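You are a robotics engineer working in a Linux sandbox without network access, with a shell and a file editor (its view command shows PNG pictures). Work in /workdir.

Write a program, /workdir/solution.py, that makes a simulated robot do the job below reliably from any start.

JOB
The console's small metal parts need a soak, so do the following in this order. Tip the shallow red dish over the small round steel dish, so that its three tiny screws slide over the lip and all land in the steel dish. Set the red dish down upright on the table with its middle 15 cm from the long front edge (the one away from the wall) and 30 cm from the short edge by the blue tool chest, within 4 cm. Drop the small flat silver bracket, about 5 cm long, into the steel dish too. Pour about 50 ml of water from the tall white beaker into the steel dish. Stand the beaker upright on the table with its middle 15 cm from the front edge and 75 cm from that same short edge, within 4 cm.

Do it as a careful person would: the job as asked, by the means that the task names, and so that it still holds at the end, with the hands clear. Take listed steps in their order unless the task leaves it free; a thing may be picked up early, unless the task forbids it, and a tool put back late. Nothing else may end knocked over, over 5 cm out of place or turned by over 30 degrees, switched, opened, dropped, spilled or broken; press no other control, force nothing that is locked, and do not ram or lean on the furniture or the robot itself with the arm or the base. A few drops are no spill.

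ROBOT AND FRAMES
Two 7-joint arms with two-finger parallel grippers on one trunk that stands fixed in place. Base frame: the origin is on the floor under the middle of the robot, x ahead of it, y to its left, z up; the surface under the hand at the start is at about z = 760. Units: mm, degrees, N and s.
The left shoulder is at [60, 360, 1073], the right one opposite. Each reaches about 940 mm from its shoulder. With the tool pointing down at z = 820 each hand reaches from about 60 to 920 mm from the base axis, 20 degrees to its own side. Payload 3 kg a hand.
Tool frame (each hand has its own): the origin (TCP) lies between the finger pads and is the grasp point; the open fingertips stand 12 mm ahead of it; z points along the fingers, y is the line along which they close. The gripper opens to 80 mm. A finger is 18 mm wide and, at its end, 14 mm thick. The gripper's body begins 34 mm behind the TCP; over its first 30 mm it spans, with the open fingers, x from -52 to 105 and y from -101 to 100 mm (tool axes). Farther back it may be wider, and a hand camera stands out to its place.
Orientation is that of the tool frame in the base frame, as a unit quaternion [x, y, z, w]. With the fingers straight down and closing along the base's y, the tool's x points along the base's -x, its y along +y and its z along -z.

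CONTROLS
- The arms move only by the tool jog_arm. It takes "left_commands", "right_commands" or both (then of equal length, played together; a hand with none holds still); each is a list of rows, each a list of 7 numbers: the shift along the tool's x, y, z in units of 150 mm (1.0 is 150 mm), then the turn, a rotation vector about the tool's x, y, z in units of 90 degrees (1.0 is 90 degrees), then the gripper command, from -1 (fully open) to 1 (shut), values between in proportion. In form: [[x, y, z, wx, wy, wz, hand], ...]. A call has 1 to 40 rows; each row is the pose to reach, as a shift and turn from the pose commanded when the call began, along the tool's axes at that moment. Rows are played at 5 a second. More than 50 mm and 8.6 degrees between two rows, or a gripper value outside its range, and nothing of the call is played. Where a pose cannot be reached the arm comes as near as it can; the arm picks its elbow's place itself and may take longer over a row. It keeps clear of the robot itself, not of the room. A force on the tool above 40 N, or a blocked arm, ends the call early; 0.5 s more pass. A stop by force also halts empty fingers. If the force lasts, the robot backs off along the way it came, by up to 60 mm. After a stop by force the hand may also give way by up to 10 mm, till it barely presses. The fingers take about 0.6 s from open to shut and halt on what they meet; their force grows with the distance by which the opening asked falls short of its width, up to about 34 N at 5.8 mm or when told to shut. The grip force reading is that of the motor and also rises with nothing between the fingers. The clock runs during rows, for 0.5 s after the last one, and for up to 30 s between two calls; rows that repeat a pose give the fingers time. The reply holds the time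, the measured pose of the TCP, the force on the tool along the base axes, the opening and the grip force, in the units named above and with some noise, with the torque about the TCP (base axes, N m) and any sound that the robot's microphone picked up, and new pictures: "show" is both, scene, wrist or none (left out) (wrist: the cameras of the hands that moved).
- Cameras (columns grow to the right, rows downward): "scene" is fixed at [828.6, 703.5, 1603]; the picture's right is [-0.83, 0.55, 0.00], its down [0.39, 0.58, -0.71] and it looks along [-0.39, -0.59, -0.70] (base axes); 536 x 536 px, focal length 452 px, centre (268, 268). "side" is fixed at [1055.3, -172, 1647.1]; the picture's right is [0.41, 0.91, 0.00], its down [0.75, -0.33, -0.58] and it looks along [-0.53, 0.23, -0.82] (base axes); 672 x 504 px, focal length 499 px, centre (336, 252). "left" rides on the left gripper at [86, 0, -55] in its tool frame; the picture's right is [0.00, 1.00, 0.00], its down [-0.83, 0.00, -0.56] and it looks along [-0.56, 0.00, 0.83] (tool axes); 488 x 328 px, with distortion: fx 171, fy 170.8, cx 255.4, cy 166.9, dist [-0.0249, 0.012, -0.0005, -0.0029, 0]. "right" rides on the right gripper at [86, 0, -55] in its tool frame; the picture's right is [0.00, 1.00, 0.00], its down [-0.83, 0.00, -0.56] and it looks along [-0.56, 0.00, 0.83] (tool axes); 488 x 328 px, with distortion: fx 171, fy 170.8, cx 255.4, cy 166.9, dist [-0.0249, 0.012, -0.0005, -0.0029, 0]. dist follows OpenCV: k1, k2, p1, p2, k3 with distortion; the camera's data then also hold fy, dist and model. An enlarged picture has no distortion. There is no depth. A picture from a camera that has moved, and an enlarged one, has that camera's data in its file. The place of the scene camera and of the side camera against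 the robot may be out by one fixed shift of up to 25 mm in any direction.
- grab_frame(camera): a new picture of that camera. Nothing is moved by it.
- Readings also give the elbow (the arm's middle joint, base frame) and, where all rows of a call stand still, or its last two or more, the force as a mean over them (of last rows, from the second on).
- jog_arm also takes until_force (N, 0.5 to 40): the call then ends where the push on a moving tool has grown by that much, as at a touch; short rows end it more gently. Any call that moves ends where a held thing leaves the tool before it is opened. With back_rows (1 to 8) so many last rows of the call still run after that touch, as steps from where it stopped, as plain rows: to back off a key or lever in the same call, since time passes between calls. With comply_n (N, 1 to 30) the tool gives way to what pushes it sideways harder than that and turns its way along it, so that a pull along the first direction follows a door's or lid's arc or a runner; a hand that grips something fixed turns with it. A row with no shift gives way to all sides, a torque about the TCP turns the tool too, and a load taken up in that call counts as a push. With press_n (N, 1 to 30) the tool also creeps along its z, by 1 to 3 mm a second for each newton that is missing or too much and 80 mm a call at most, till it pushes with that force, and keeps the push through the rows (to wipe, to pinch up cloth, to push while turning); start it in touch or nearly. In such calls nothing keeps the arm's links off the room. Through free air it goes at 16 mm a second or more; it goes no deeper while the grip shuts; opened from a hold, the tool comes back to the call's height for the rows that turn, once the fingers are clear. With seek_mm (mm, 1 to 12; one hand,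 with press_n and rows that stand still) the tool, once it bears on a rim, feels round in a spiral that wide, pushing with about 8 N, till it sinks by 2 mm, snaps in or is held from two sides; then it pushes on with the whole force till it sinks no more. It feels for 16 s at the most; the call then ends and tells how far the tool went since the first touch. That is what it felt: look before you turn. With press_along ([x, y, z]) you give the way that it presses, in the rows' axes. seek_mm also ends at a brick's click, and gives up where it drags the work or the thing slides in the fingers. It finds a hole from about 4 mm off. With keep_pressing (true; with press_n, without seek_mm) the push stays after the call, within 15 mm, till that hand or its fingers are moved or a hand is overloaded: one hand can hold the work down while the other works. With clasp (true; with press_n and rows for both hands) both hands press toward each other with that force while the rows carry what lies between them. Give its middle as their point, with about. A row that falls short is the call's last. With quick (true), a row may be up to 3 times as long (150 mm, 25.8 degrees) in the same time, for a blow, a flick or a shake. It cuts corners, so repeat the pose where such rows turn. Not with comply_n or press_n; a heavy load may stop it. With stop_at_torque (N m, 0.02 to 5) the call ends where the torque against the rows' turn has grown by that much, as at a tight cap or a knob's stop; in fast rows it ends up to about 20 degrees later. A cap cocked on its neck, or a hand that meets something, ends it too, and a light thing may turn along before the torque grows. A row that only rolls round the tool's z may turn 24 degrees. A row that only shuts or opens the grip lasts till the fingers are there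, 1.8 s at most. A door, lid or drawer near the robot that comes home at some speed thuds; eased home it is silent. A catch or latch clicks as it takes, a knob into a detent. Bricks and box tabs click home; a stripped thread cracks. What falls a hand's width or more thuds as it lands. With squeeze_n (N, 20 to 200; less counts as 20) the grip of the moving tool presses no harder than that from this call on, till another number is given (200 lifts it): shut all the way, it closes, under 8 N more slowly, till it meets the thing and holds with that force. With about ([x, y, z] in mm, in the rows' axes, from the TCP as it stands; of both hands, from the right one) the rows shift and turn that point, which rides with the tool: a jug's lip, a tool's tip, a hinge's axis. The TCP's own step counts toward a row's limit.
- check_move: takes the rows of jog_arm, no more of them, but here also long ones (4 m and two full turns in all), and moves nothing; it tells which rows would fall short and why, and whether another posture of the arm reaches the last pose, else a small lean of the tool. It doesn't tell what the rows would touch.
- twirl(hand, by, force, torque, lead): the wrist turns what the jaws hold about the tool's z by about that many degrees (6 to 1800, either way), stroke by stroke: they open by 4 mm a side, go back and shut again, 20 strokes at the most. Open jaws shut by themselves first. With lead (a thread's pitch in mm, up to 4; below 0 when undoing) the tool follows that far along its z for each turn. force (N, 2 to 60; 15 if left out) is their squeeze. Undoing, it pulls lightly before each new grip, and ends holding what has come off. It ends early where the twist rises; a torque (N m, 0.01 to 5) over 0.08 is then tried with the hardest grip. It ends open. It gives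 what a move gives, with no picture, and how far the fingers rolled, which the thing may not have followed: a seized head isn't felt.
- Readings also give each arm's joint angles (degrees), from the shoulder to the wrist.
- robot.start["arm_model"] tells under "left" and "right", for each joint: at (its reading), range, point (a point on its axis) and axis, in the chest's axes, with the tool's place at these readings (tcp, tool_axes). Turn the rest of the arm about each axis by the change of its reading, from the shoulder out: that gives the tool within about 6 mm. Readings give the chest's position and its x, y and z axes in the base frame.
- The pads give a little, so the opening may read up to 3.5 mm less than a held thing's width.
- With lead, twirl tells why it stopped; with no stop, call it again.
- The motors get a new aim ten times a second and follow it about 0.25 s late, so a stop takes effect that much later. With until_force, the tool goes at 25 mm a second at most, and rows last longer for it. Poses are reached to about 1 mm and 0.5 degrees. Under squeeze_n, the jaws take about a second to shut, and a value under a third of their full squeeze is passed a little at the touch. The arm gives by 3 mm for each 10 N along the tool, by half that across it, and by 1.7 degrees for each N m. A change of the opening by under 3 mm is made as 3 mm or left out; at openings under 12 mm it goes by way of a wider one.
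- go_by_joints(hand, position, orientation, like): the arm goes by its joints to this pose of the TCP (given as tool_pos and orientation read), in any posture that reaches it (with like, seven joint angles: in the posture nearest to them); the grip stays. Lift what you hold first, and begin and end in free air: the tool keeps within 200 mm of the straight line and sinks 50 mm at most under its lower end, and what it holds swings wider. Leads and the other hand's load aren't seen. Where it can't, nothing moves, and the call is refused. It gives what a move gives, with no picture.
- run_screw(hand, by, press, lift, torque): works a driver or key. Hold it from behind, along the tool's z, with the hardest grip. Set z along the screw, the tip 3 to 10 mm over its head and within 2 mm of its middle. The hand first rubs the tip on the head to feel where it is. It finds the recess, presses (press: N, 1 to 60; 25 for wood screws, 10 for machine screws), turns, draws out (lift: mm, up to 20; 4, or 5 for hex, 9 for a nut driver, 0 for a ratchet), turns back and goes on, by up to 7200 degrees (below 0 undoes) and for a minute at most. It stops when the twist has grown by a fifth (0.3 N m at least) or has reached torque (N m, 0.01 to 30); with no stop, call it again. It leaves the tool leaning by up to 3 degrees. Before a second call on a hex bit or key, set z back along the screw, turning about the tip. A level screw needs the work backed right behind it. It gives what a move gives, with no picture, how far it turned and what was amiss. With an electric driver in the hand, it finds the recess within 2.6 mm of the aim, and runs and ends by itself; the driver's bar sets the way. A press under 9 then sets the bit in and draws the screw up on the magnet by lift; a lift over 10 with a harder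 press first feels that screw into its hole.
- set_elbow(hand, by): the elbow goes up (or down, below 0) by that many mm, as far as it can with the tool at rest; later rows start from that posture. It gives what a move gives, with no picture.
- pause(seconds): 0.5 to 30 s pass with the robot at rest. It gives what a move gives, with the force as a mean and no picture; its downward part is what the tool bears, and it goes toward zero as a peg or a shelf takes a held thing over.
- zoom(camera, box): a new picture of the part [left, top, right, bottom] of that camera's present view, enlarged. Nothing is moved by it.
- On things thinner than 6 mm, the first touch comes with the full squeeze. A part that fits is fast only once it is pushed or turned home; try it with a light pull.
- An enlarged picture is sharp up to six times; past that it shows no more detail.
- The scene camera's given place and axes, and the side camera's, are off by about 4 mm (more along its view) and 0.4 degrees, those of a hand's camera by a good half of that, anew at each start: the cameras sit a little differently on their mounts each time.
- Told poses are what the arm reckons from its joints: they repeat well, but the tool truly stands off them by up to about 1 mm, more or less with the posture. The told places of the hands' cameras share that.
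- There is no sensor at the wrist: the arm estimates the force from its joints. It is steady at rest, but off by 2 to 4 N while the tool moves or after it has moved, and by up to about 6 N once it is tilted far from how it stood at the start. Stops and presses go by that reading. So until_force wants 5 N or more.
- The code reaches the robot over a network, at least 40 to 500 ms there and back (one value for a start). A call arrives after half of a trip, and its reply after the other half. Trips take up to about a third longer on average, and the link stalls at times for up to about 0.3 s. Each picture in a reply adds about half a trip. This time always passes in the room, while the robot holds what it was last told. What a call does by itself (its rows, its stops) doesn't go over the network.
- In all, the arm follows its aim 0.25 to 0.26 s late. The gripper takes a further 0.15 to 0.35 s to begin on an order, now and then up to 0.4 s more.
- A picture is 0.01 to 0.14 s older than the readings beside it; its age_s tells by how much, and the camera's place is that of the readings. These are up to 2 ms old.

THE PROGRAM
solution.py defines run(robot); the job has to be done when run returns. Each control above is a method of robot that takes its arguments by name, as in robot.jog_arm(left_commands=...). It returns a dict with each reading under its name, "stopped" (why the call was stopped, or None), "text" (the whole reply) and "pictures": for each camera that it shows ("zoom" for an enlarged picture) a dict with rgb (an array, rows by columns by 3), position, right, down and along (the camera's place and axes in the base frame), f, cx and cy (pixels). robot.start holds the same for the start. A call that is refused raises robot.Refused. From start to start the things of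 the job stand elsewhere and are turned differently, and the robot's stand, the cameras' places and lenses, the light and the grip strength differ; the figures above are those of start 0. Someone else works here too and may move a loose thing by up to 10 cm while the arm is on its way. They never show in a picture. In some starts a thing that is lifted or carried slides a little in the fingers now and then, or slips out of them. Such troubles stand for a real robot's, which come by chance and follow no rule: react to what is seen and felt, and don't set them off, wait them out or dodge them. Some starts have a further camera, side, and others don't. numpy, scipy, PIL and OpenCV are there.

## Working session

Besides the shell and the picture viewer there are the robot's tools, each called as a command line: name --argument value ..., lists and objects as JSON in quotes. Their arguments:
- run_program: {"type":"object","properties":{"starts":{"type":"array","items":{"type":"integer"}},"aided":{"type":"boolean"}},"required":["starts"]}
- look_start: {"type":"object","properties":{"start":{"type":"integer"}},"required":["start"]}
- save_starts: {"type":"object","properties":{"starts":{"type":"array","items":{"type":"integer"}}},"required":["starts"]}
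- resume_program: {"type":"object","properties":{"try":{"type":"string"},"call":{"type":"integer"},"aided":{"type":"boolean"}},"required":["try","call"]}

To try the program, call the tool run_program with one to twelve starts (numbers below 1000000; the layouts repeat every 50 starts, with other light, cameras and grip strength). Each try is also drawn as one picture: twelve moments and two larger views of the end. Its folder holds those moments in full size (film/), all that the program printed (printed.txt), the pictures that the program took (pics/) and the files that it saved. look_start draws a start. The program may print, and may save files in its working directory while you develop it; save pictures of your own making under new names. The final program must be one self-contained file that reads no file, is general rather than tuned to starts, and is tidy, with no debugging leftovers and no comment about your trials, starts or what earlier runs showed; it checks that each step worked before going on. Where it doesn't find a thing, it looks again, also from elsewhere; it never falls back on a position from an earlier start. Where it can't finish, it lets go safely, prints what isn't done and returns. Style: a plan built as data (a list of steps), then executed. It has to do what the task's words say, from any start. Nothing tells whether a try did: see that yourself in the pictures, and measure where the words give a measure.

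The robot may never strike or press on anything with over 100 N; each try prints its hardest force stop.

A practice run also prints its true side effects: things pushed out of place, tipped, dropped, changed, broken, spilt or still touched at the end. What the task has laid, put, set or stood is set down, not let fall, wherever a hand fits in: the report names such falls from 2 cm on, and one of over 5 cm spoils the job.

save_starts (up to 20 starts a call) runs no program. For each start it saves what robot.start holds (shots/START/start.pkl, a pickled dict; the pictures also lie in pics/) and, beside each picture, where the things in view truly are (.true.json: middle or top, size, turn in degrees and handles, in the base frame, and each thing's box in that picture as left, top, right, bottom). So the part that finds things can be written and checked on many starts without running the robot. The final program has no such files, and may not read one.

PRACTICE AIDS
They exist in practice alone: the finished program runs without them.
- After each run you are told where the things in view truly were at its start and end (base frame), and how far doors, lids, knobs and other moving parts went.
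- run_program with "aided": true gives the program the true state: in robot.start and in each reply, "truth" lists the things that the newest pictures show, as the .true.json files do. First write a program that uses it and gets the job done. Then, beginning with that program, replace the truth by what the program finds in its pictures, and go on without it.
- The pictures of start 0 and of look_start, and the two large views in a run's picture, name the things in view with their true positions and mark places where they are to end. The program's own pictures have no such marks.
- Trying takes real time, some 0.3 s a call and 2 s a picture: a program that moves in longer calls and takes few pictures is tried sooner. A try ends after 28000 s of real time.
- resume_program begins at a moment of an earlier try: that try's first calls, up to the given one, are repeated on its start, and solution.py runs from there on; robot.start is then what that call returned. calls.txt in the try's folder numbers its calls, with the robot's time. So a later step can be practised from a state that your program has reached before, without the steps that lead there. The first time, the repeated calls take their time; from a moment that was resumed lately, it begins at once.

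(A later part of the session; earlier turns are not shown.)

run_program --starts '[118,119,121,123]' --aided true

```text
start 118: the program ran to its end; ended at 714 s after 606 calls; force stops 0; side effects: none; picture: runs/048_start118/film.png
truly, at the start (base frame, mm): screw dish middle [740.0, -140.0, 770.0], turned -90.0 degrees; steel rinse dish middle [451.0, -37.0, 778.0], turned -74.0 degrees; work table middle [780.0, 300.0, 383.0], turned -90.0 degrees; drive bracket middle [566.0, -25.0, 765.0], turned 67.0 degrees; water beaker middle [381.0, 196.0, 825.0], turned 45.0 degrees; alcohol bottle cap middle [574.0, 222.0, 924.0], turned -89.0 degrees; soldering station power key middle [690.0, -222.0, 846.0], slid to -0.0 (shut 0.0, open 2.0); isopropyl alcohol bottle middle [574.0, 222.0, 844.0], turned -89.0 degrees; flux bottle nozzle cap middle [580.0, 284.0, 857.0], turned -90.0 degrees; temperature dial middle [732.0, -274.0, 853.0], turned to -120.0 degrees (shut -120.0, open 120.0); soldering iron lead middle [580.0, -256.0, 769.0]; console front cover middle [630.0, 201.0, 785.0], turned -90.0 degrees; flux bottle middle [580.0, 284.0, 803.0], turned -90.0 degrees; soldering station middle [720.0, -250.0, 802.0], turned -90.0 degrees; soldering iron middle [707.0, -365.0, 800.0], turned 0.0 degrees; cooling fan rotor middle [725.0, 163.0, 813.0], turned to -0.0 degrees (shut 0.0, open 360.0)
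truly, at the end (base frame, mm): screw dish middle [417.0, -265.0, 770.0], turned -17.0 degrees; steel rinse dish middle [451.0, -37.0, 778.0], turned -74.0 degrees; case screw middle [447.0, -4.0, 766.0], turned -155.0 degrees; case screw middle [459.0, -28.0, 766.0], turned -51.0 degrees; work table middle [780.0, 300.0, 383.0], turned -90.0 degrees; drive bracket middle [566.0, -25.0, 765.0], turned 67.0 degrees; water beaker middle [381.0, 196.0, 825.0], turned 45.0 degrees; alcohol bottle cap middle [574.0, 222.0, 924.0], turned -89.0 degrees; flux bottle nozzle cap middle [580.0, 284.0, 857.0], turned -90.0 degrees; flux bottle middle [580.0, 284.0, 803.0], turned -90.0 degrees; brass wool middle [670.0, -460.0, 782.0], slid to -0.0 (shut 0.0, open 12.0); isopropyl alcohol bottle middle [574.0, 222.0, 844.0], turned -89.0 degrees; brass wool tip cleaner middle [670.0, -460.0, 774.0], turned -90.0 degrees; soldering iron middle [707.0, -365.0, 800.0], turned 0.0 degrees; resistor bundle middle [657.0, 393.0, 765.0], turned -88.0 degrees; resistor box lid middle [719.0, 385.0, 791.0], turned to -0.0 degrees (shut 0.0, open 105.0)
truly, parts that move: soldering station power key slides from 0 (shut) to 2 (open) mm: -0 at the start, -0 to -0 on the way, -0 at the end; temperature dial turns from -120 (shut) to 120 (open) degrees: -120 at the start, -120 to -120 on the way, -120 at the end; cooling fan rotor turns from 0 (shut) to 360 (open) degrees: -0 at the start, -0 to -0 on the way, -0 at the end; brass wool slides from 0 (shut) to 12 (open) mm: -0 at the start, -0 to -0 on the way, -0 at the end; resistor box lid turns from 0 (shut) to 105 (open) degrees: -0 at the start, -0 to -0 on the way, -0 at the end; fume extractor key slides from 0 (shut) to 2 (open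) mm: -0 at the start, -0 to -0 on the way, -0 at the end
Could not tip the screws into the steel dish yet: there are screws in the red dish
Could not tip the screws into the steel dish yet: there are screws in the red dish

start 119: the program ran to its end; ended at 1539 s after 996 calls; force stops 0; side effects: none; picture: runs/048_start119/film.png
truly, at the start (base frame, mm): screw dish middle [740.0, -140.0, 770.0], turned -90.0 degrees; steel rinse dish middle [421.0, -93.0, 778.0], turned 157.0 degrees; work table middle [780.0, 300.0, 383.0], turned -90.0 degrees; drive bracket middle [641.0, -11.0, 765.0], turned 129.0 degrees; water beaker middle [436.0, 370.0, 825.0], turned -127.0 degrees; alcohol bottle cap middle [574.0, 222.0, 924.0], turned -89.0 degrees; soldering station power key middle [690.0, -222.0, 846.0], slid to -0.0 (shut 0.0, open 2.0); temperature dial middle [732.0, -274.0, 853.0], turned to -120.0 degrees (shut -120.0, open 120.0); soldering iron lead middle [580.0, -256.0, 769.0]; flux bottle nozzle cap middle [580.0, 284.0, 857.0], turned -90.0 degrees; isopropyl alcohol bottle middle [574.0, 222.0, 844.0], turned -89.0 degrees; soldering station middle [720.0, -250.0, 802.0], turned -90.0 degrees; soldering iron middle [707.0, -365.0, 800.0], turned 0.0 degrees; practice board middle [655.0, -95.0, 770.0], turned -90.0 degrees; console front cover middle [630.0, 201.0, 785.0], turned -90.0 degrees; flux bottle middle [580.0, 284.0, 803.0], turned -90.0 degrees
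truly, at the end (base frame, mm): screw dish middle [422.0, -271.0, 770.0], turned -19.0 degrees; steel rinse dish middle [421.0, -93.0, 778.0], turned 157.0 degrees; case screw middle [447.0, -98.0, 766.0], turned 93.0 degrees; work table middle [780.0, 300.0, 383.0], turned -90.0 degrees; drive bracket middle [641.0, -11.0, 765.0], turned 129.0 degrees; water beaker middle [436.0, 370.0, 825.0], turned -127.0 degrees; alcohol bottle cap middle [574.0, 222.0, 924.0], turned -89.0 degrees; flux bottle nozzle cap middle [580.0, 284.0, 857.0], turned -90.0 degrees; flux bottle middle [580.0, 284.0, 803.0], turned -90.0 degrees; brass wool middle [670.0, -460.0, 782.0], slid to -0.0 (shut 0.0, open 12.0); isopropyl alcohol bottle middle [574.0, 222.0, 844.0], turned -89.0 degrees; brass wool tip cleaner middle [670.0, -460.0, 774.0], turned -90.0 degrees; soldering iron middle [707.0, -365.0, 800.0], turned 0.0 degrees; resistor bundle middle [657.0, 393.0, 765.0], turned -88.0 degrees
truly, parts that move: soldering station power key slides from 0 (shut) to 2 (open) mm: -0 at the start, -0 to -0 on the way, -0 at the end; temperature dial turns from -120 (shut) to 120 (open) degrees: -120 at the start, -120 to -120 on the way, -120 at the end; cooling fan rotor turns from 0 (shut) to 360 (open) degrees: -0 at the start, -0 to -0 on the way, -0 at the end; brass wool slides from 0 (shut) to 12 (open) mm: -0 at the start, -0 to -0 on the way, -0 at the end; resistor box lid turns from 0 (shut) to 105 (open) degrees: -0 at the start, -0 to -0 on the way, -0 at the end; fume extractor key slides from 0 (shut) to 2 (open) mm: -0 at the start, -0 to -0 on the way, -0 at the end
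Could not tip the screws into the steel dish yet: there are screws in the red dish
Not done in full: some of the screws do not show in the steel dish.

start 121: the program ran to its end; ended at 326 s after 251 calls; force stops 0; side effects: none; picture: runs/048_start121/film.png
truly, at the start (base frame, mm): screw dish middle [790.0, -190.0, 770.0], turned -90.0 degrees; steel rinse dish middle [487.0, -28.0, 778.0], turned -157.0 degrees; work table middle [830.0, 250.0, 383.0], turned -90.0 degrees; drive bracket middle [653.0, -32.0, 765.0], turned 180.0 degrees; water beaker middle [601.0, 365.0, 825.0], turned 40.0 degrees; alcohol bottle cap middle [624.0, 172.0, 924.0], turned -88.0 degrees; flux bottle nozzle cap middle [630.0, 234.0, 857.0], turned -90.0 degrees; isopropyl alcohol bottle middle [624.0, 172.0, 844.0], turned -88.0 degrees; flux bottle middle [630.0, 234.0, 803.0], turned -90.0 degrees; console front cover middle [680.0, 151.0, 785.0], turned -90.0 degrees; cooling fan rotor middle [775.0, 113.0, 813.0], turned to -0.0 degrees (shut 0.0, open 360.0); yellow jumper wire middle [818.0, 277.0, 835.0]; red jumper wire middle [821.0, 267.0, 829.0]; soldering station power key middle [740.0, -272.0, 846.0], slid to -0.0 (shut 0.0, open 2.0); green jumper wire middle [816.0, 263.0, 822.0]; black jumper wire middle [824.0, 274.0, 830.0]
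truly, at the end (base frame, mm): screw dish middle [471.0, -319.0, 770.0], turned -92.0 degrees; steel rinse dish middle [487.0, -28.0, 778.0], turned -157.0 degrees; work table middle [830.0, 250.0, 383.0], turned -90.0 degrees; drive bracket middle [653.0, -32.0, 765.0], turned 180.0 degrees; water beaker middle [601.0, 365.0, 825.0], turned 40.0 degrees; alcohol bottle cap middle [624.0, 172.0, 924.0], turned -88.0 degrees; flux bottle nozzle cap middle [630.0, 234.0, 857.0], turned -90.0 degrees; soldering iron lead middle [630.0, -306.0, 769.0]; brass wool middle [720.0, -510.0, 782.0], slid to -0.0 (shut 0.0, open 12.0)
truly, parts that move: cooling fan rotor turns from 0 (shut) to 360 (open) degrees: -0 at the start, -0 to -0 on the way, -0 at the end; soldering station power key slides from 0 (shut) to 2 (open) mm: -0 at the start, -0 to -0 on the way, -0 at the end; resistor box lid turns from 0 (shut) to 105 (open) degrees: -0 at the start, -0 to -0 on the way, -0 at the end; temperature dial turns from -120 (shut) to 120 (open) degrees: -120 at the start, -120 to -120 on the way, -120 at the end; brass wool slides from 0 (shut) to 12 (open) mm: -0 at the start, -0 to -0 on the way, -0 at the end; fume extractor key slides from 0 (shut) to 2 (open) mm: -0 at the start, -0 to -0 on the way, -0 at the end; near box latch turns from 0 (shut) to 90 (open) degrees: -0 at the start, -0 to -0 on the way, -0 at the end
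Not done in full: some of the screws do not show in the steel dish.

start 123: the program ran to its end; ended at 659 s after 450 calls; force stops 0; side effects: none; picture: runs/048_start123/film.png
truly, at the start (base frame, mm): screw dish middle [690.0, -140.0, 770.0], turned -90.0 degrees; steel rinse dish middle [395.0, -53.0, 778.0], turned 55.0 degrees; work table middle [730.0, 300.0, 383.0], turned -90.0 degrees; drive bracket middle [496.0, 26.0, 765.0], turned -39.0 degrees; water beaker middle [412.0, 197.0, 825.0], turned 82.0 degrees; alcohol bottle cap middle [524.0, 222.0, 924.0], turned -89.0 degrees; isopropyl alcohol bottle middle [524.0, 222.0, 844.0], turned -89.0 degrees; flux bottle nozzle cap middle [530.0, 284.0, 857.0], turned -90.0 degrees; soldering station power key middle [640.0, -222.0, 846.0], slid to -0.0 (shut 0.0, open 2.0); temperature dial middle [682.0, -274.0, 853.0], turned to -120.0 degrees (shut -120.0, open 120.0); console front cover middle [580.0, 201.0, 785.0], turned -90.0 degrees; cooling fan rotor middle [675.0, 163.0, 813.0], turned to -0.0 degrees (shut 0.0, open 360.0); flux bottle middle [530.0, 284.0, 803.0], turned -90.0 degrees; soldering station middle [670.0, -250.0, 802.0], turned -90.0 degrees; soldering iron middle [657.0, -365.0, 800.0], turned 0.0 degrees; yellow jumper wire middle [718.0, 327.0, 835.0]
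truly, at the end (base frame, mm): screw dish middle [370.0, -270.0, 770.0], turned -81.0 degrees; steel rinse dish middle [395.0, -53.0, 778.0], turned 55.0 degrees; case screw middle [405.0, -84.0, 766.0], turned -93.0 degrees; work table middle [730.0, 300.0, 383.0], turned -90.0 degrees; drive bracket middle [496.0, 26.0, 765.0], turned -39.0 degrees; water beaker middle [412.0, 197.0, 825.0], turned 82.0 degrees; alcohol bottle cap middle [524.0, 222.0, 924.0], turned -89.0 degrees; flux bottle nozzle cap middle [530.0, 284.0, 857.0], turned -90.0 degrees; brass wool middle [620.0, -460.0, 782.0], slid to -0.0 (shut 0.0, open 12.0); flux bottle middle [530.0, 284.0, 803.0], turned -90.0 degrees; brass wool tip cleaner middle [620.0, -460.0, 774.0], turned -90.0 degrees; soldering iron middle [657.0, -365.0, 800.0], turned 0.0 degrees; isopropyl alcohol bottle middle [524.0, 222.0, 844.0], turned -89.0 degrees; resistor bundle middle [607.0, 393.0, 765.0], turned -88.0 degrees; programmer board middle [711.0, 405.0, 814.0], turned 82.0 degrees; temperature dial middle [682.0, -274.0, 853.0], turned to -120.0 degrees (shut -120.0, open 120.0)
truly, parts that move: soldering station power key slides from 0 (shut) to 2 (open) mm: -0 at the start, -0 to -0 on the way, -0 at the end; temperature dial turns from -120 (shut) to 120 (open) degrees: -120 at the start, -120 to -120 on the way, -120 at the end; cooling fan rotor turns from 0 (shut) to 360 (open) degrees: -0 at the start, -0 to -0 on the way, -0 at the end; brass wool slides from 0 (shut) to 12 (open) mm: -0 at the start, -0 to -0 on the way, -0 at the end; resistor box lid turns from 0 (shut) to 105 (open) degrees: -0 at the start, -0 to -0 on the way, -0 at the end; fume extractor key slides from 0 (shut) to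 2 (open) mm: -0 at the start, -0 to -0 on the way, -0 at the end
Could not tip the screws into the steel dish yet: there are screws in the red dish
Not done in full: some of the screws do not show in the steel dish.
```

```bash
cd /workdir && ls && wc -l src/*.py src_046/*.py && diff -r src src_046 | head -250
```

```text
cl.py
cm.py
dev
ed.py
fin.sh
jq.py
lg.py
m1.py
m2.py
m3.py
m4.py
mk.sh
mk5.py
mont.py
nt.sh
pics
pt.py
rl.py
runs
shots
sm.sh
solution.py
src
src_013
src_015
src_017
src_023
src_034
src_041
src_042
src_045
src_046
start0
t1.py
t10.py
t11.py
t12.py
t13.py
t14.py
t15.py
t16.py
t17.py
t18.py
t19.py
t2.py
t20.py
t21.py
t22.py
t23.py
t3.py
t4.py
t5.py
t6.py
t7.py
t8.py
t9.py
tt.py
un.py
v
wet.py
zz.py
   187 src/a_geom.py
   358 src/b_vision.py
   444 src/c_hand.py
   468 src/d_job.py
   186 src_046/a_geom.py
   347 src_046/b_vision.py
   430 src_046/c_hand.py
   447 src_046/d_job.py
  2867 total
diff -r src/a_geom.py src_046/a_geom.py
185d184
< SCREW = Plate("screw", length=8, width=8, height=5)    # taken to be alike from all sides
diff -r src/b_vision.py src_046/b_vision.py
236,246d235
< def spot_screw(view, patch, allowed):
<     """Where a small grey speck lies by itself on the table: score and pose."""
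<     tone = ndimage.gaussian_filter(view.read("tone", patch.points(TABLE_Z + 2)), (1, 1, 0))
<     redder, _, lighter = tone.transpose(2, 0, 1)
<     specks, _ = ndimage.label(~((abs(redder) < 0.1) & (lighter > -0.9)))
<     small = np.bincount(specks.ravel())[specks] * patch.cell ** 2 < 130
<     greyness = mean_over(-10 * redder * small, np.hypot(*patch.offsets(5)) < 5)
<     best, x, y = patch.peak(greyness * allowed)
<     return best, shift(x, y, TABLE_Z + SCREW.height)
< 
< 
diff -r src/c_hand.py src_046/c_hand.py
205c205
<         self.fallen, self.failed_poses, self.trail = set(), [], []
---
>         self.fallen, self.failed_poses = set(), []
299d298
<                     self.trail += [pose @ hand.seat for pose in route if hand.load]
389,390d387
<         if thing is SCREW:    # the fingers hide it
<             return place
434,444d430
< 
<     def find_screw(self, hand, place):
<         """Look for a loose screw on the table round a place; returns whether there is one."""
<         self.places[SCREW] = place = standing(place, SCREW)
<         hand, _ = self.send(hand, partial(self.lookouts, SCREW, 170, STEEP))
<         hand.open_wide()
<         view, patch = hand.zoom(hand.look(), place, reach=100), Patch.about(place, 105, 1.0)
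<         allowed = self.allowed(SCREW, patch) & (patch.distances(place) < 90)
<         score, self.places[SCREW] = spot_screw(view, patch, allowed)
<         note("SCREW", score, place[:2, 3], self.places[SCREW][:2, 3], [t["centre"] for t in _LOG[-1][2].get("truth") or [] if t["name"] == "case screw" and t["centre"][2] not in (765, 766, 767)])
<         return score > 0.15
diff -r src/d_job.py src_046/d_job.py
155,174d154
< def gather_screws(bench, hand, dish):
<     """Put screws that lie where a dish was carried back into it; returns whether none is left."""
<     stops, cleared = [], 0
<     for place in bench.trail:
<         if all(gap(place, stop) > 70 for stop in stops):
<             stops.append(place)
<     for stop in stops:
<         for _ in range(5):
<             try:
<                 if not bench.find_screw(hand, stop):
<                     cleared += 1
<                     break
<                 let_fall(bench, pick_up(bench, hand, SCREW), dish)
<             except Setback:
<                 note("SETBACK gather", __import__("sys").exc_info()[1])
<                 free_hands(bench)
<     bench.places.pop(SCREW, None)
<     return cleared == len(stops)
< 
< 
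348a329,330
>         if parts_in(bench, hand, source) > 30:
>             raise Setback(f"the {source.name} is not empty")
350,353c332
<     none_astray = bench.parts > 0.8 * bench.screws or gather_screws(bench, hand, source)
<     if parts_in(bench, hand, source) > 30:
<         raise Setback(f"there are screws in the {source.name}")
<     if bench.parts < 0.6 * bench.screws or not none_astray:
---
>     if bench.parts <= 0.6 * bench.screws:
```

```bash
cd /workdir && for d in runs/048_start*; do echo == $d; grep -E "SCREW|SETBACK|END|AREA" $d/notes.txt | cut -c1-220 | head -40; done
```

```text
== runs/048_start118
[88 106s] AREA red dish 288.64
[129 175s] AREA steel dish 0.00
[134 181s] SCREW 0.24 [ 736.8 -139.4] [ 713.8 -142.4] [[749.0, -183.0, 762.0], [720.0, -139.0, 762.0], [734.0, -122.0, 762.0]]
[140 198s] SETBACK gather the fingers missed the screw
[147 206s] SCREW 0.30 [ 736.8 -139.4] [ 730.8 -123.4] [[749.0, -183.0, 762.0], [713.0, -150.0, 762.0], [734.0, -122.0, 762.0]]
[173 250s] SCREW 0.16 [ 736.8 -139.4] [ 708.8 -154.4] [[749.0, -183.0, 762.0], [713.0, -150.0, 762.0]]
[179 265s] SETBACK gather the hand met something on its way down to the screw
[186 271s] SCREW 0.19 [ 736.8 -139.4] [ 747.8 -185.4] [[749.0, -183.0, 762.0], [713.0, -150.0, 762.0]]
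[192 279s] SETBACK gather the left hand finds no clear way within its reach
[200 286s] SCREW 0.15 [ 736.8 -139.4] [ 747.8 -185.4] [[749.0, -183.0, 762.0], [713.0, -150.0, 762.0]]
[204 289s] SCREW 0.31 [731.3 -67.1] [ 709.3 -154.1] [[749.0, -183.0, 762.0], [713.0, -150.0, 762.0]]
[213 305s] SETBACK gather the hand met something on its way down to the screw
[223 315s] SCREW 0.34 [731.3 -67.1] [ 709.3 -154.1] [[749.0, -183.0, 762.0], [713.0, -150.0, 762.0]]
[229 328s] SETBACK gather the fingers missed the screw
[236 335s] SCREW 0.57 [731.3 -67.1] [ 709.3 -150.1] [[749.0, -183.0, 762.0], [711.0, -149.0, 762.0]]
[252 351s] SETBACK gather the hand met something on its way down to the screw
[262 361s] SCREW 0.30 [731.3 -67.1] [ 707.3 -153.1] [[749.0, -183.0, 762.0], [711.0, -149.0, 762.0]]
[268 374s] SETBACK gather the hand met something on its way down to the screw
[275 381s] SCREW 0.63 [731.3 -67.1] [ 709.3 -151.1] [[749.0, -183.0, 762.0], [711.0, -149.0, 762.0]]
[291 398s] SETBACK gather the fingers missed the screw
[298 404s] SCREW 0.00 [662.6 -30.2] [ 557.6 -135.2] []
[302 406s] SCREW 0.00 [575.2 -33.6] [611.2  -0.6] []
[306 408s] SCREW 0.00 [487.4 -35.7] [ 382.4 -140.7] []
[310 411s] SCREW 0.00 [398.8 -36.6] [ 293.8 -141.6] []
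[314 413s] SCREW 0.03 [372.8  40.3] [433.8   9.3] []
[318 415s] SCREW 0.00 [336.6 -79.6] [418.6 -74.6] []
[322 417s] SCREW 0.00 [ 348.5 -166.9] [ 243.5 -271.9] []
[326 418s] SCREW 0.00 [ 388.5 -226.5] [ 283.5 -331.5] []
[330 420s] AREA red dish 103.36
[330 420s] SETBACK there are screws in the red dish
[340 428s] AREA red dish 107.36
[377 480s] AREA steel dish 95.84
[382 485s] SCREW 0.23 [ 736.8 -139.4] [ 707.8 -153.4] [[749.0, -183.0, 762.0], [711.0, -149.0, 762.0]]
[388 501s] SETBACK gather the hand met something on its way down to the screw
[395 508s] SCREW 0.30 [ 736.8 -139.4] [ 707.8 -151.4] [[749.0, -183.0, 762.0], [711.0, -149.0, 762.0]]
[401 524s] SETBACK gather the hand met something on its way down to the screw
[408 530s] SCREW 0.16 [ 736.8 -139.4] [ 707.8 -154.4] [[749.0, -183.0, 762.0], [711.0, -149.0, 762.0]]
[434 579s] SCREW 0.03 [ 736.8 -139.4] [ 746.8 -186.4] [[749.0, -183.0, 762.0]]
[438 581s] SCREW 0.02 [731.3 -67.1] [816.3 -79.1] [[749.0, -183.0, 762.0]]
[442 583s] SCREW 0.00 [662.6 -30.2] [649.6  23.8] [[749.0, -183.0, 762.0]]
== runs/048_start119
[88 135s] AREA red dish 306.40
[129 216s] AREA steel dish 0.32
[134 223s] SCREW 0.91 [ 737.9 -139.2] [ 733.9 -157.2] [[729.0, -137.0, 762.0], [724.0, -132.0, 762.0]]
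[143 242s] SETBACK gather the screw left the fingers
[151 252s] SCREW 0.84 [ 737.9 -139.2] [ 730.9 -160.2] [[729.0, -137.0, 762.0], [724.0, -132.0, 762.0]]
[157 266s] SETBACK gather the fingers missed the screw
[164 274s] SCREW 0.32 [ 737.9 -139.2] [ 726.9 -138.2] [[739.0, -166.0, 762.0], [729.0, -137.0, 762.0], [724.0, -132.0, 762.0]]
[170 294s] SETBACK gather the fingers missed the screw
[177 302s] SCREW 0.30 [ 737.9 -139.2] [ 720.9 -139.2] [[739.0, -166.0, 762.0], [724.0, -137.0, 762.0], [704.0, -91.0, 762.0]]
[183 318s] SETBACK gather the fingers missed the screw
[190 326s] SCREW 0.25 [ 737.9 -139.2] [ 733.9 -166.2] [[739.0, -166.0, 762.0], [718.0, -138.0, 762.0], [704.0, -91.0, 762.0]]
[197 346s] SETBACK gather the fingers missed the screw
[208 360s] SCREW 0.70 [731.8 -67.9] [ 718.8 -138.9] [[738.0, -167.0, 762.0], [718.0, -138.0, 762.0], [704.0, -91.0, 762.0]]
[216 380s] SETBACK gather the fingers missed the screw
[223 391s] SCREW 0.41 [731.8 -67.9] [700.8 -91.9] [[738.0, -167.0, 762.0], [718.0, -138.0, 762.0], [704.0, -91.0, 762.0]]
[229 407s] SETBACK gather the fingers missed the screw
[236 416s] SCREW 0.34 [731.8 -67.9] [ 715.8 -142.9] [[738.0, -167.0, 762.0], [718.0, -138.0, 762.0], [704.0, -91.0, 762.0]]
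[242 431s] SETBACK gather the fingers missed the screw
[249 440s] SCREW 0.23 [731.8 -67.9] [ 743.8 -150.9] [[738.0, -167.0, 762.0], [745.0, -38.0, 762.0], [704.0, -91.0, 762.0]]
[255 455s] SETBACK gather the fingers missed the screw
[262 464s] SCREW 0.48 [731.8 -67.9] [ 749.8 -155.9] [[738.0, -167.0, 762.0], [745.0, -38.0, 762.0], [704.0, -91.0, 762.0]]
[269 481s] SETBACK gather the fingers missed the screw
[276 489s] SCREW 0.60 [663.6 -22.4] [702.6 -91.4] [[738.0, -167.0, 762.0], [745.0, -38.0, 762.0], [704.0, -91.0, 762.0]]
[285 511s] SETBACK gather the fingers missed the screw
[296 523s] SCREW 0.29 [663.6 -22.4] [742.6 -40.4] [[745.0, -38.0, 762.0], [704.0, -92.0, 762.0]]
[302 539s] SETBACK gather the fingers missed the screw
[309 548s] SCREW 0.50 [663.6 -22.4] [743.6 -42.4] [[738.0, -167.0, 762.0], [745.0, -42.0, 762.0], [704.0, -92.0, 762.0]]
[318 573s] SETBACK gather the screw left the fingers
[326 584s] SCREW 0.24 [663.6 -22.4] [699.6 -92.4] [[516.0, -88.0, 762.0], [704.0, -92.0, 762.0]]
[332 600s] SETBACK gather the fingers missed the screw
[339 610s] SCREW 0.22 [663.6 -22.4] [699.6 -93.4] [[738.0, -167.0, 762.0], [516.0, -88.0, 762.0], [704.0, -93.0, 762.0]]
[345 626s] SETBACK gather the fingers missed the screw
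[352 635s] SCREW 0.22 [577.  -13.5] [598.   46.5] [[516.0, -88.0, 762.0]]
[358 652s] SETBACK gather the fingers missed the screw
[365 660s] SCREW 0.07 [577.  -13.5] [522.  -84.5] [[738.0, -167.0, 762.0], [516.0, -88.0, 762.0], [704.0, -93.0, 762.0]]
[369 664s] SCREW 0.41 [484.4  -6. ] [514.4 -89. ] [[738.0, -167.0, 762.0], [516.0, -88.0, 762.0]]
[388 699s] SCREW 0.02 [484.4  -6. ] [462.4 -75. ] []
[392 703s] SCREW 0.00 [413.5  -1. ] [ 308.5 -106. ] []
[396 706s] SCREW 0.00 [379.9 -66.4] [ 274.9 -171.4] []
[400 710s] SCREW 0.03 [ 398.3 -157.8] [ 405.3 -141.8] []
== runs/048_start121
[88 108s] AREA red dish 246.56
[129 176s] AREA steel dish 0.00
[134 183s] SCREW 0.52 [ 786.5 -188.8] [ 794.5 -217.8] [[796.0, -209.0, 762.0], [795.0, -218.0, 762.0], [786.0, -225.0, 762.0]]
[140 199s] SETBACK gather the hand met something on its way down to the screw
[147 205s] SCREW 0.39 [ 786.5 -188.8] [ 794.5 -218.8] [[796.0, -209.0, 762.0], [795.0, -218.0, 762.0], [786.0, -225.0, 762.0]]
[153 217s] SETBACK gather the hand met something on its way down to the screw
[160 224s] SCREW 0.46 [ 786.5 -188.8] [ 794.5 -217.8] [[796.0, -209.0, 762.0], [795.0, -218.0, 762.0], [786.0, -225.0, 762.0]]
[166 239s] SETBACK gather the hand met something on its way down to the screw
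[173 246s] SCREW 0.45 [ 786.5 -188.8] [ 794.5 -218.8] [[796.0, -209.0, 762.0], [795.0, -218.0, 762.0], [786.0, -225.0, 762.0]]
[180 262s] SETBACK gather the hand met something on its way down to the screw
[187 269s] SCREW 0.47 [ 786.5 -188.8] [ 794.5 -217.8] [[796.0, -209.0, 762.0], [795.0, -218.0, 762.0], [786.0, -225.0, 762.0]]
[193 284s] SETBACK gather the hand met something on its way down to the screw
[200 291s] SCREW 0.10 [ 762.6 -117.8] [ 791.6 -202.8] [[796.0, -209.0, 762.0], [795.0, -218.0, 762.0], [786.0, -225.0, 762.0]]
[204 293s] SCREW 0.00 [685.6 -91.4] [ 705.6 -176.4] []
[208 296s] SCREW 0.00 [ 601.  -109.7] [ 636.  -166.7] [[796.0, -209.0, 762.0], [795.0, -218.0, 762.0], [786.0, -225.0, 762.0]]
[212 297s] SCREW 0.00 [ 529.7 -103.2] [558.7 -37.2] [[796.0, -209.0, 762.0], [795.0, -218.0, 762.0], [786.0, -225.0, 762.0]]
[216 300s] SCREW 0.00 [498.  -22.7] [ 393.  -127.7] [[796.0, -209.0, 762.0], [795.0, -218.0, 762.0], [786.0, -225.0, 762.0]]
[220 302s] SCREW 0.00 [466.3  57.8] [441.3 -13.2] []
[224 304s] SCREW 0.00 [422.9 -33.2] [346.9   2.8] []
[228 306s] SCREW 0.00 [401.4 -99.9] [ 296.4 -204.9] []
[232 308s] SCREW 0.00 [ 419.5 -187.4] [ 314.5 -292.4] []
[236 310s] SCREW 0.00 [ 444.8 -252.7] [ 339.8 -357.7] []
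[240 312s] SCREW 0.00 [ 470. -318.] [ 365. -423.] []
[244 314s] AREA red dish 0.00
[248 317s] END [[487.0, -28.0, 778.0]]
== runs/048_start123
[88 127s] AREA red dish 279.68
[129 202s] AREA steel dish 0.00
[134 209s] SCREW 0.55 [ 687.7 -138.3] [ 684.7 -157.3] [[687.0, -162.0, 762.0], [673.0, -166.0, 762.0], [686.0, -153.0, 762.0]]
[140 223s] SETBACK gather the fingers missed the screw
[147 230s] SCREW 0.39 [ 687.7 -138.3] [ 682.7 -160.3] [[686.0, -164.0, 762.0], [673.0, -166.0, 762.0], [683.0, -155.0, 762.0]]
[166 264s] SCREW 0.26 [ 687.7 -138.3] [ 668.7 -164.3] [[686.0, -164.0, 762.0], [673.0, -166.0, 762.0]]
[172 278s] SETBACK gather the fingers missed the screw
[179 286s] SCREW 0.21 [ 687.7 -138.3] [ 682.7 -165.3] [[686.0, -164.0, 762.0], [673.0, -166.0, 762.0]]
[185 300s] SETBACK gather the fingers missed the screw
[192 307s] SCREW 0.66 [ 687.7 -138.3] [ 682.7 -166.3] [[687.0, -164.0, 762.0], [681.0, -168.0, 762.0]]
[198 321s] SETBACK gather the fingers missed the screw
[205 329s] SCREW 0.00 [660.9 -59.9] [740.9 -73.9] []
[209 332s] SCREW 0.00 [587.8 -63.5] [ 482.8 -168.5] []
[213 335s] SCREW 0.00 [525.2 -97.8] [ 508.2 -172.8] [[693.0, -171.0, 762.0], [684.0, -174.0, 762.0]]
[217 338s] SCREW 0.00 [ 462.5 -132.1] [ 357.5 -237.1] [[693.0, -171.0, 762.0], [684.0, -174.0, 762.0]]
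[221 340s] SCREW 0.00 [421.7 -74.2] [ 316.7 -179.2] []
[225 343s] SCREW 0.00 [380.9 -16. ] [469.9  -5. ] []
[229 346s] SCREW 0.08 [339.9  42.4] [388.9  -7.6] []
[233 349s] SCREW 0.00 [312.5 -39. ] [303.5 -58. ] []
[237 352s] SCREW 0.00 [ 285.  -120.5] [ 239.  -196.5] []
[241 356s] SCREW 0.00 [ 327.1 -195.4] [ 222.1 -300.4] []
[245 359s] SCREW 0.00 [ 369.2 -270.4] [ 264.2 -375.4] []
[249 362s] AREA red dish 100.16
[249 362s] SETBACK there are screws in the red dish
[259 373s] AREA red dish 97.12
[296 434s] AREA steel dish 95.36
[301 440s] SCREW 0.48 [ 687.7 -138.3] [ 686.7 -173.3] [[693.0, -171.0, 762.0], [684.0, -174.0, 762.0]]
[307 454s] SETBACK gather the fingers missed the screw
[314 462s] SCREW 0.37 [ 687.7 -138.3] [ 681.7 -175.3] [[696.0, -171.0, 762.0], [684.0, -175.0, 762.0]]
[320 476s] SETBACK gather the fingers missed the screw
[327 483s] SCREW 0.32 [ 687.7 -138.3] [ 695.7 -172.3] [[698.0, -172.0, 762.0], [683.0, -177.0, 762.0]]
[333 498s] SETBACK gather the hand met something on its way down to the screw
[340 505s] SCREW 0.30 [ 687.7 -138.3] [ 680.7 -176.3] [[698.0, -172.0, 762.0], [683.0, -177.0, 762.0]]
[346 519s] SETBACK gather the fingers missed the screw
[353 527s] SCREW 0.42 [ 687.7 -138.3] [ 692.7 -174.3] [[696.0, -173.0, 762.0], [683.0, -178.0, 762.0]]
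[359 541s] SETBACK gather the hand met something on its way down to the screw
[366 548s] SCREW 0.00 [660.9 -59.9] [ 555.9 -164.9] []
[370 551s] SCREW 0.00 [587.8 -63.5] [ 482.8 -168.5] []
[374 554s] SCREW 0.00 [525.2 -97.8] [ 512.2 -172.8] [[696.0, -173.0, 762.0], [683.0, -178.0, 762.0]]
[378 557s] SCREW 0.00 [ 462.5 -132.1] [ 357.5 -237.1] [[683.0, -178.0, 762.0]]
```

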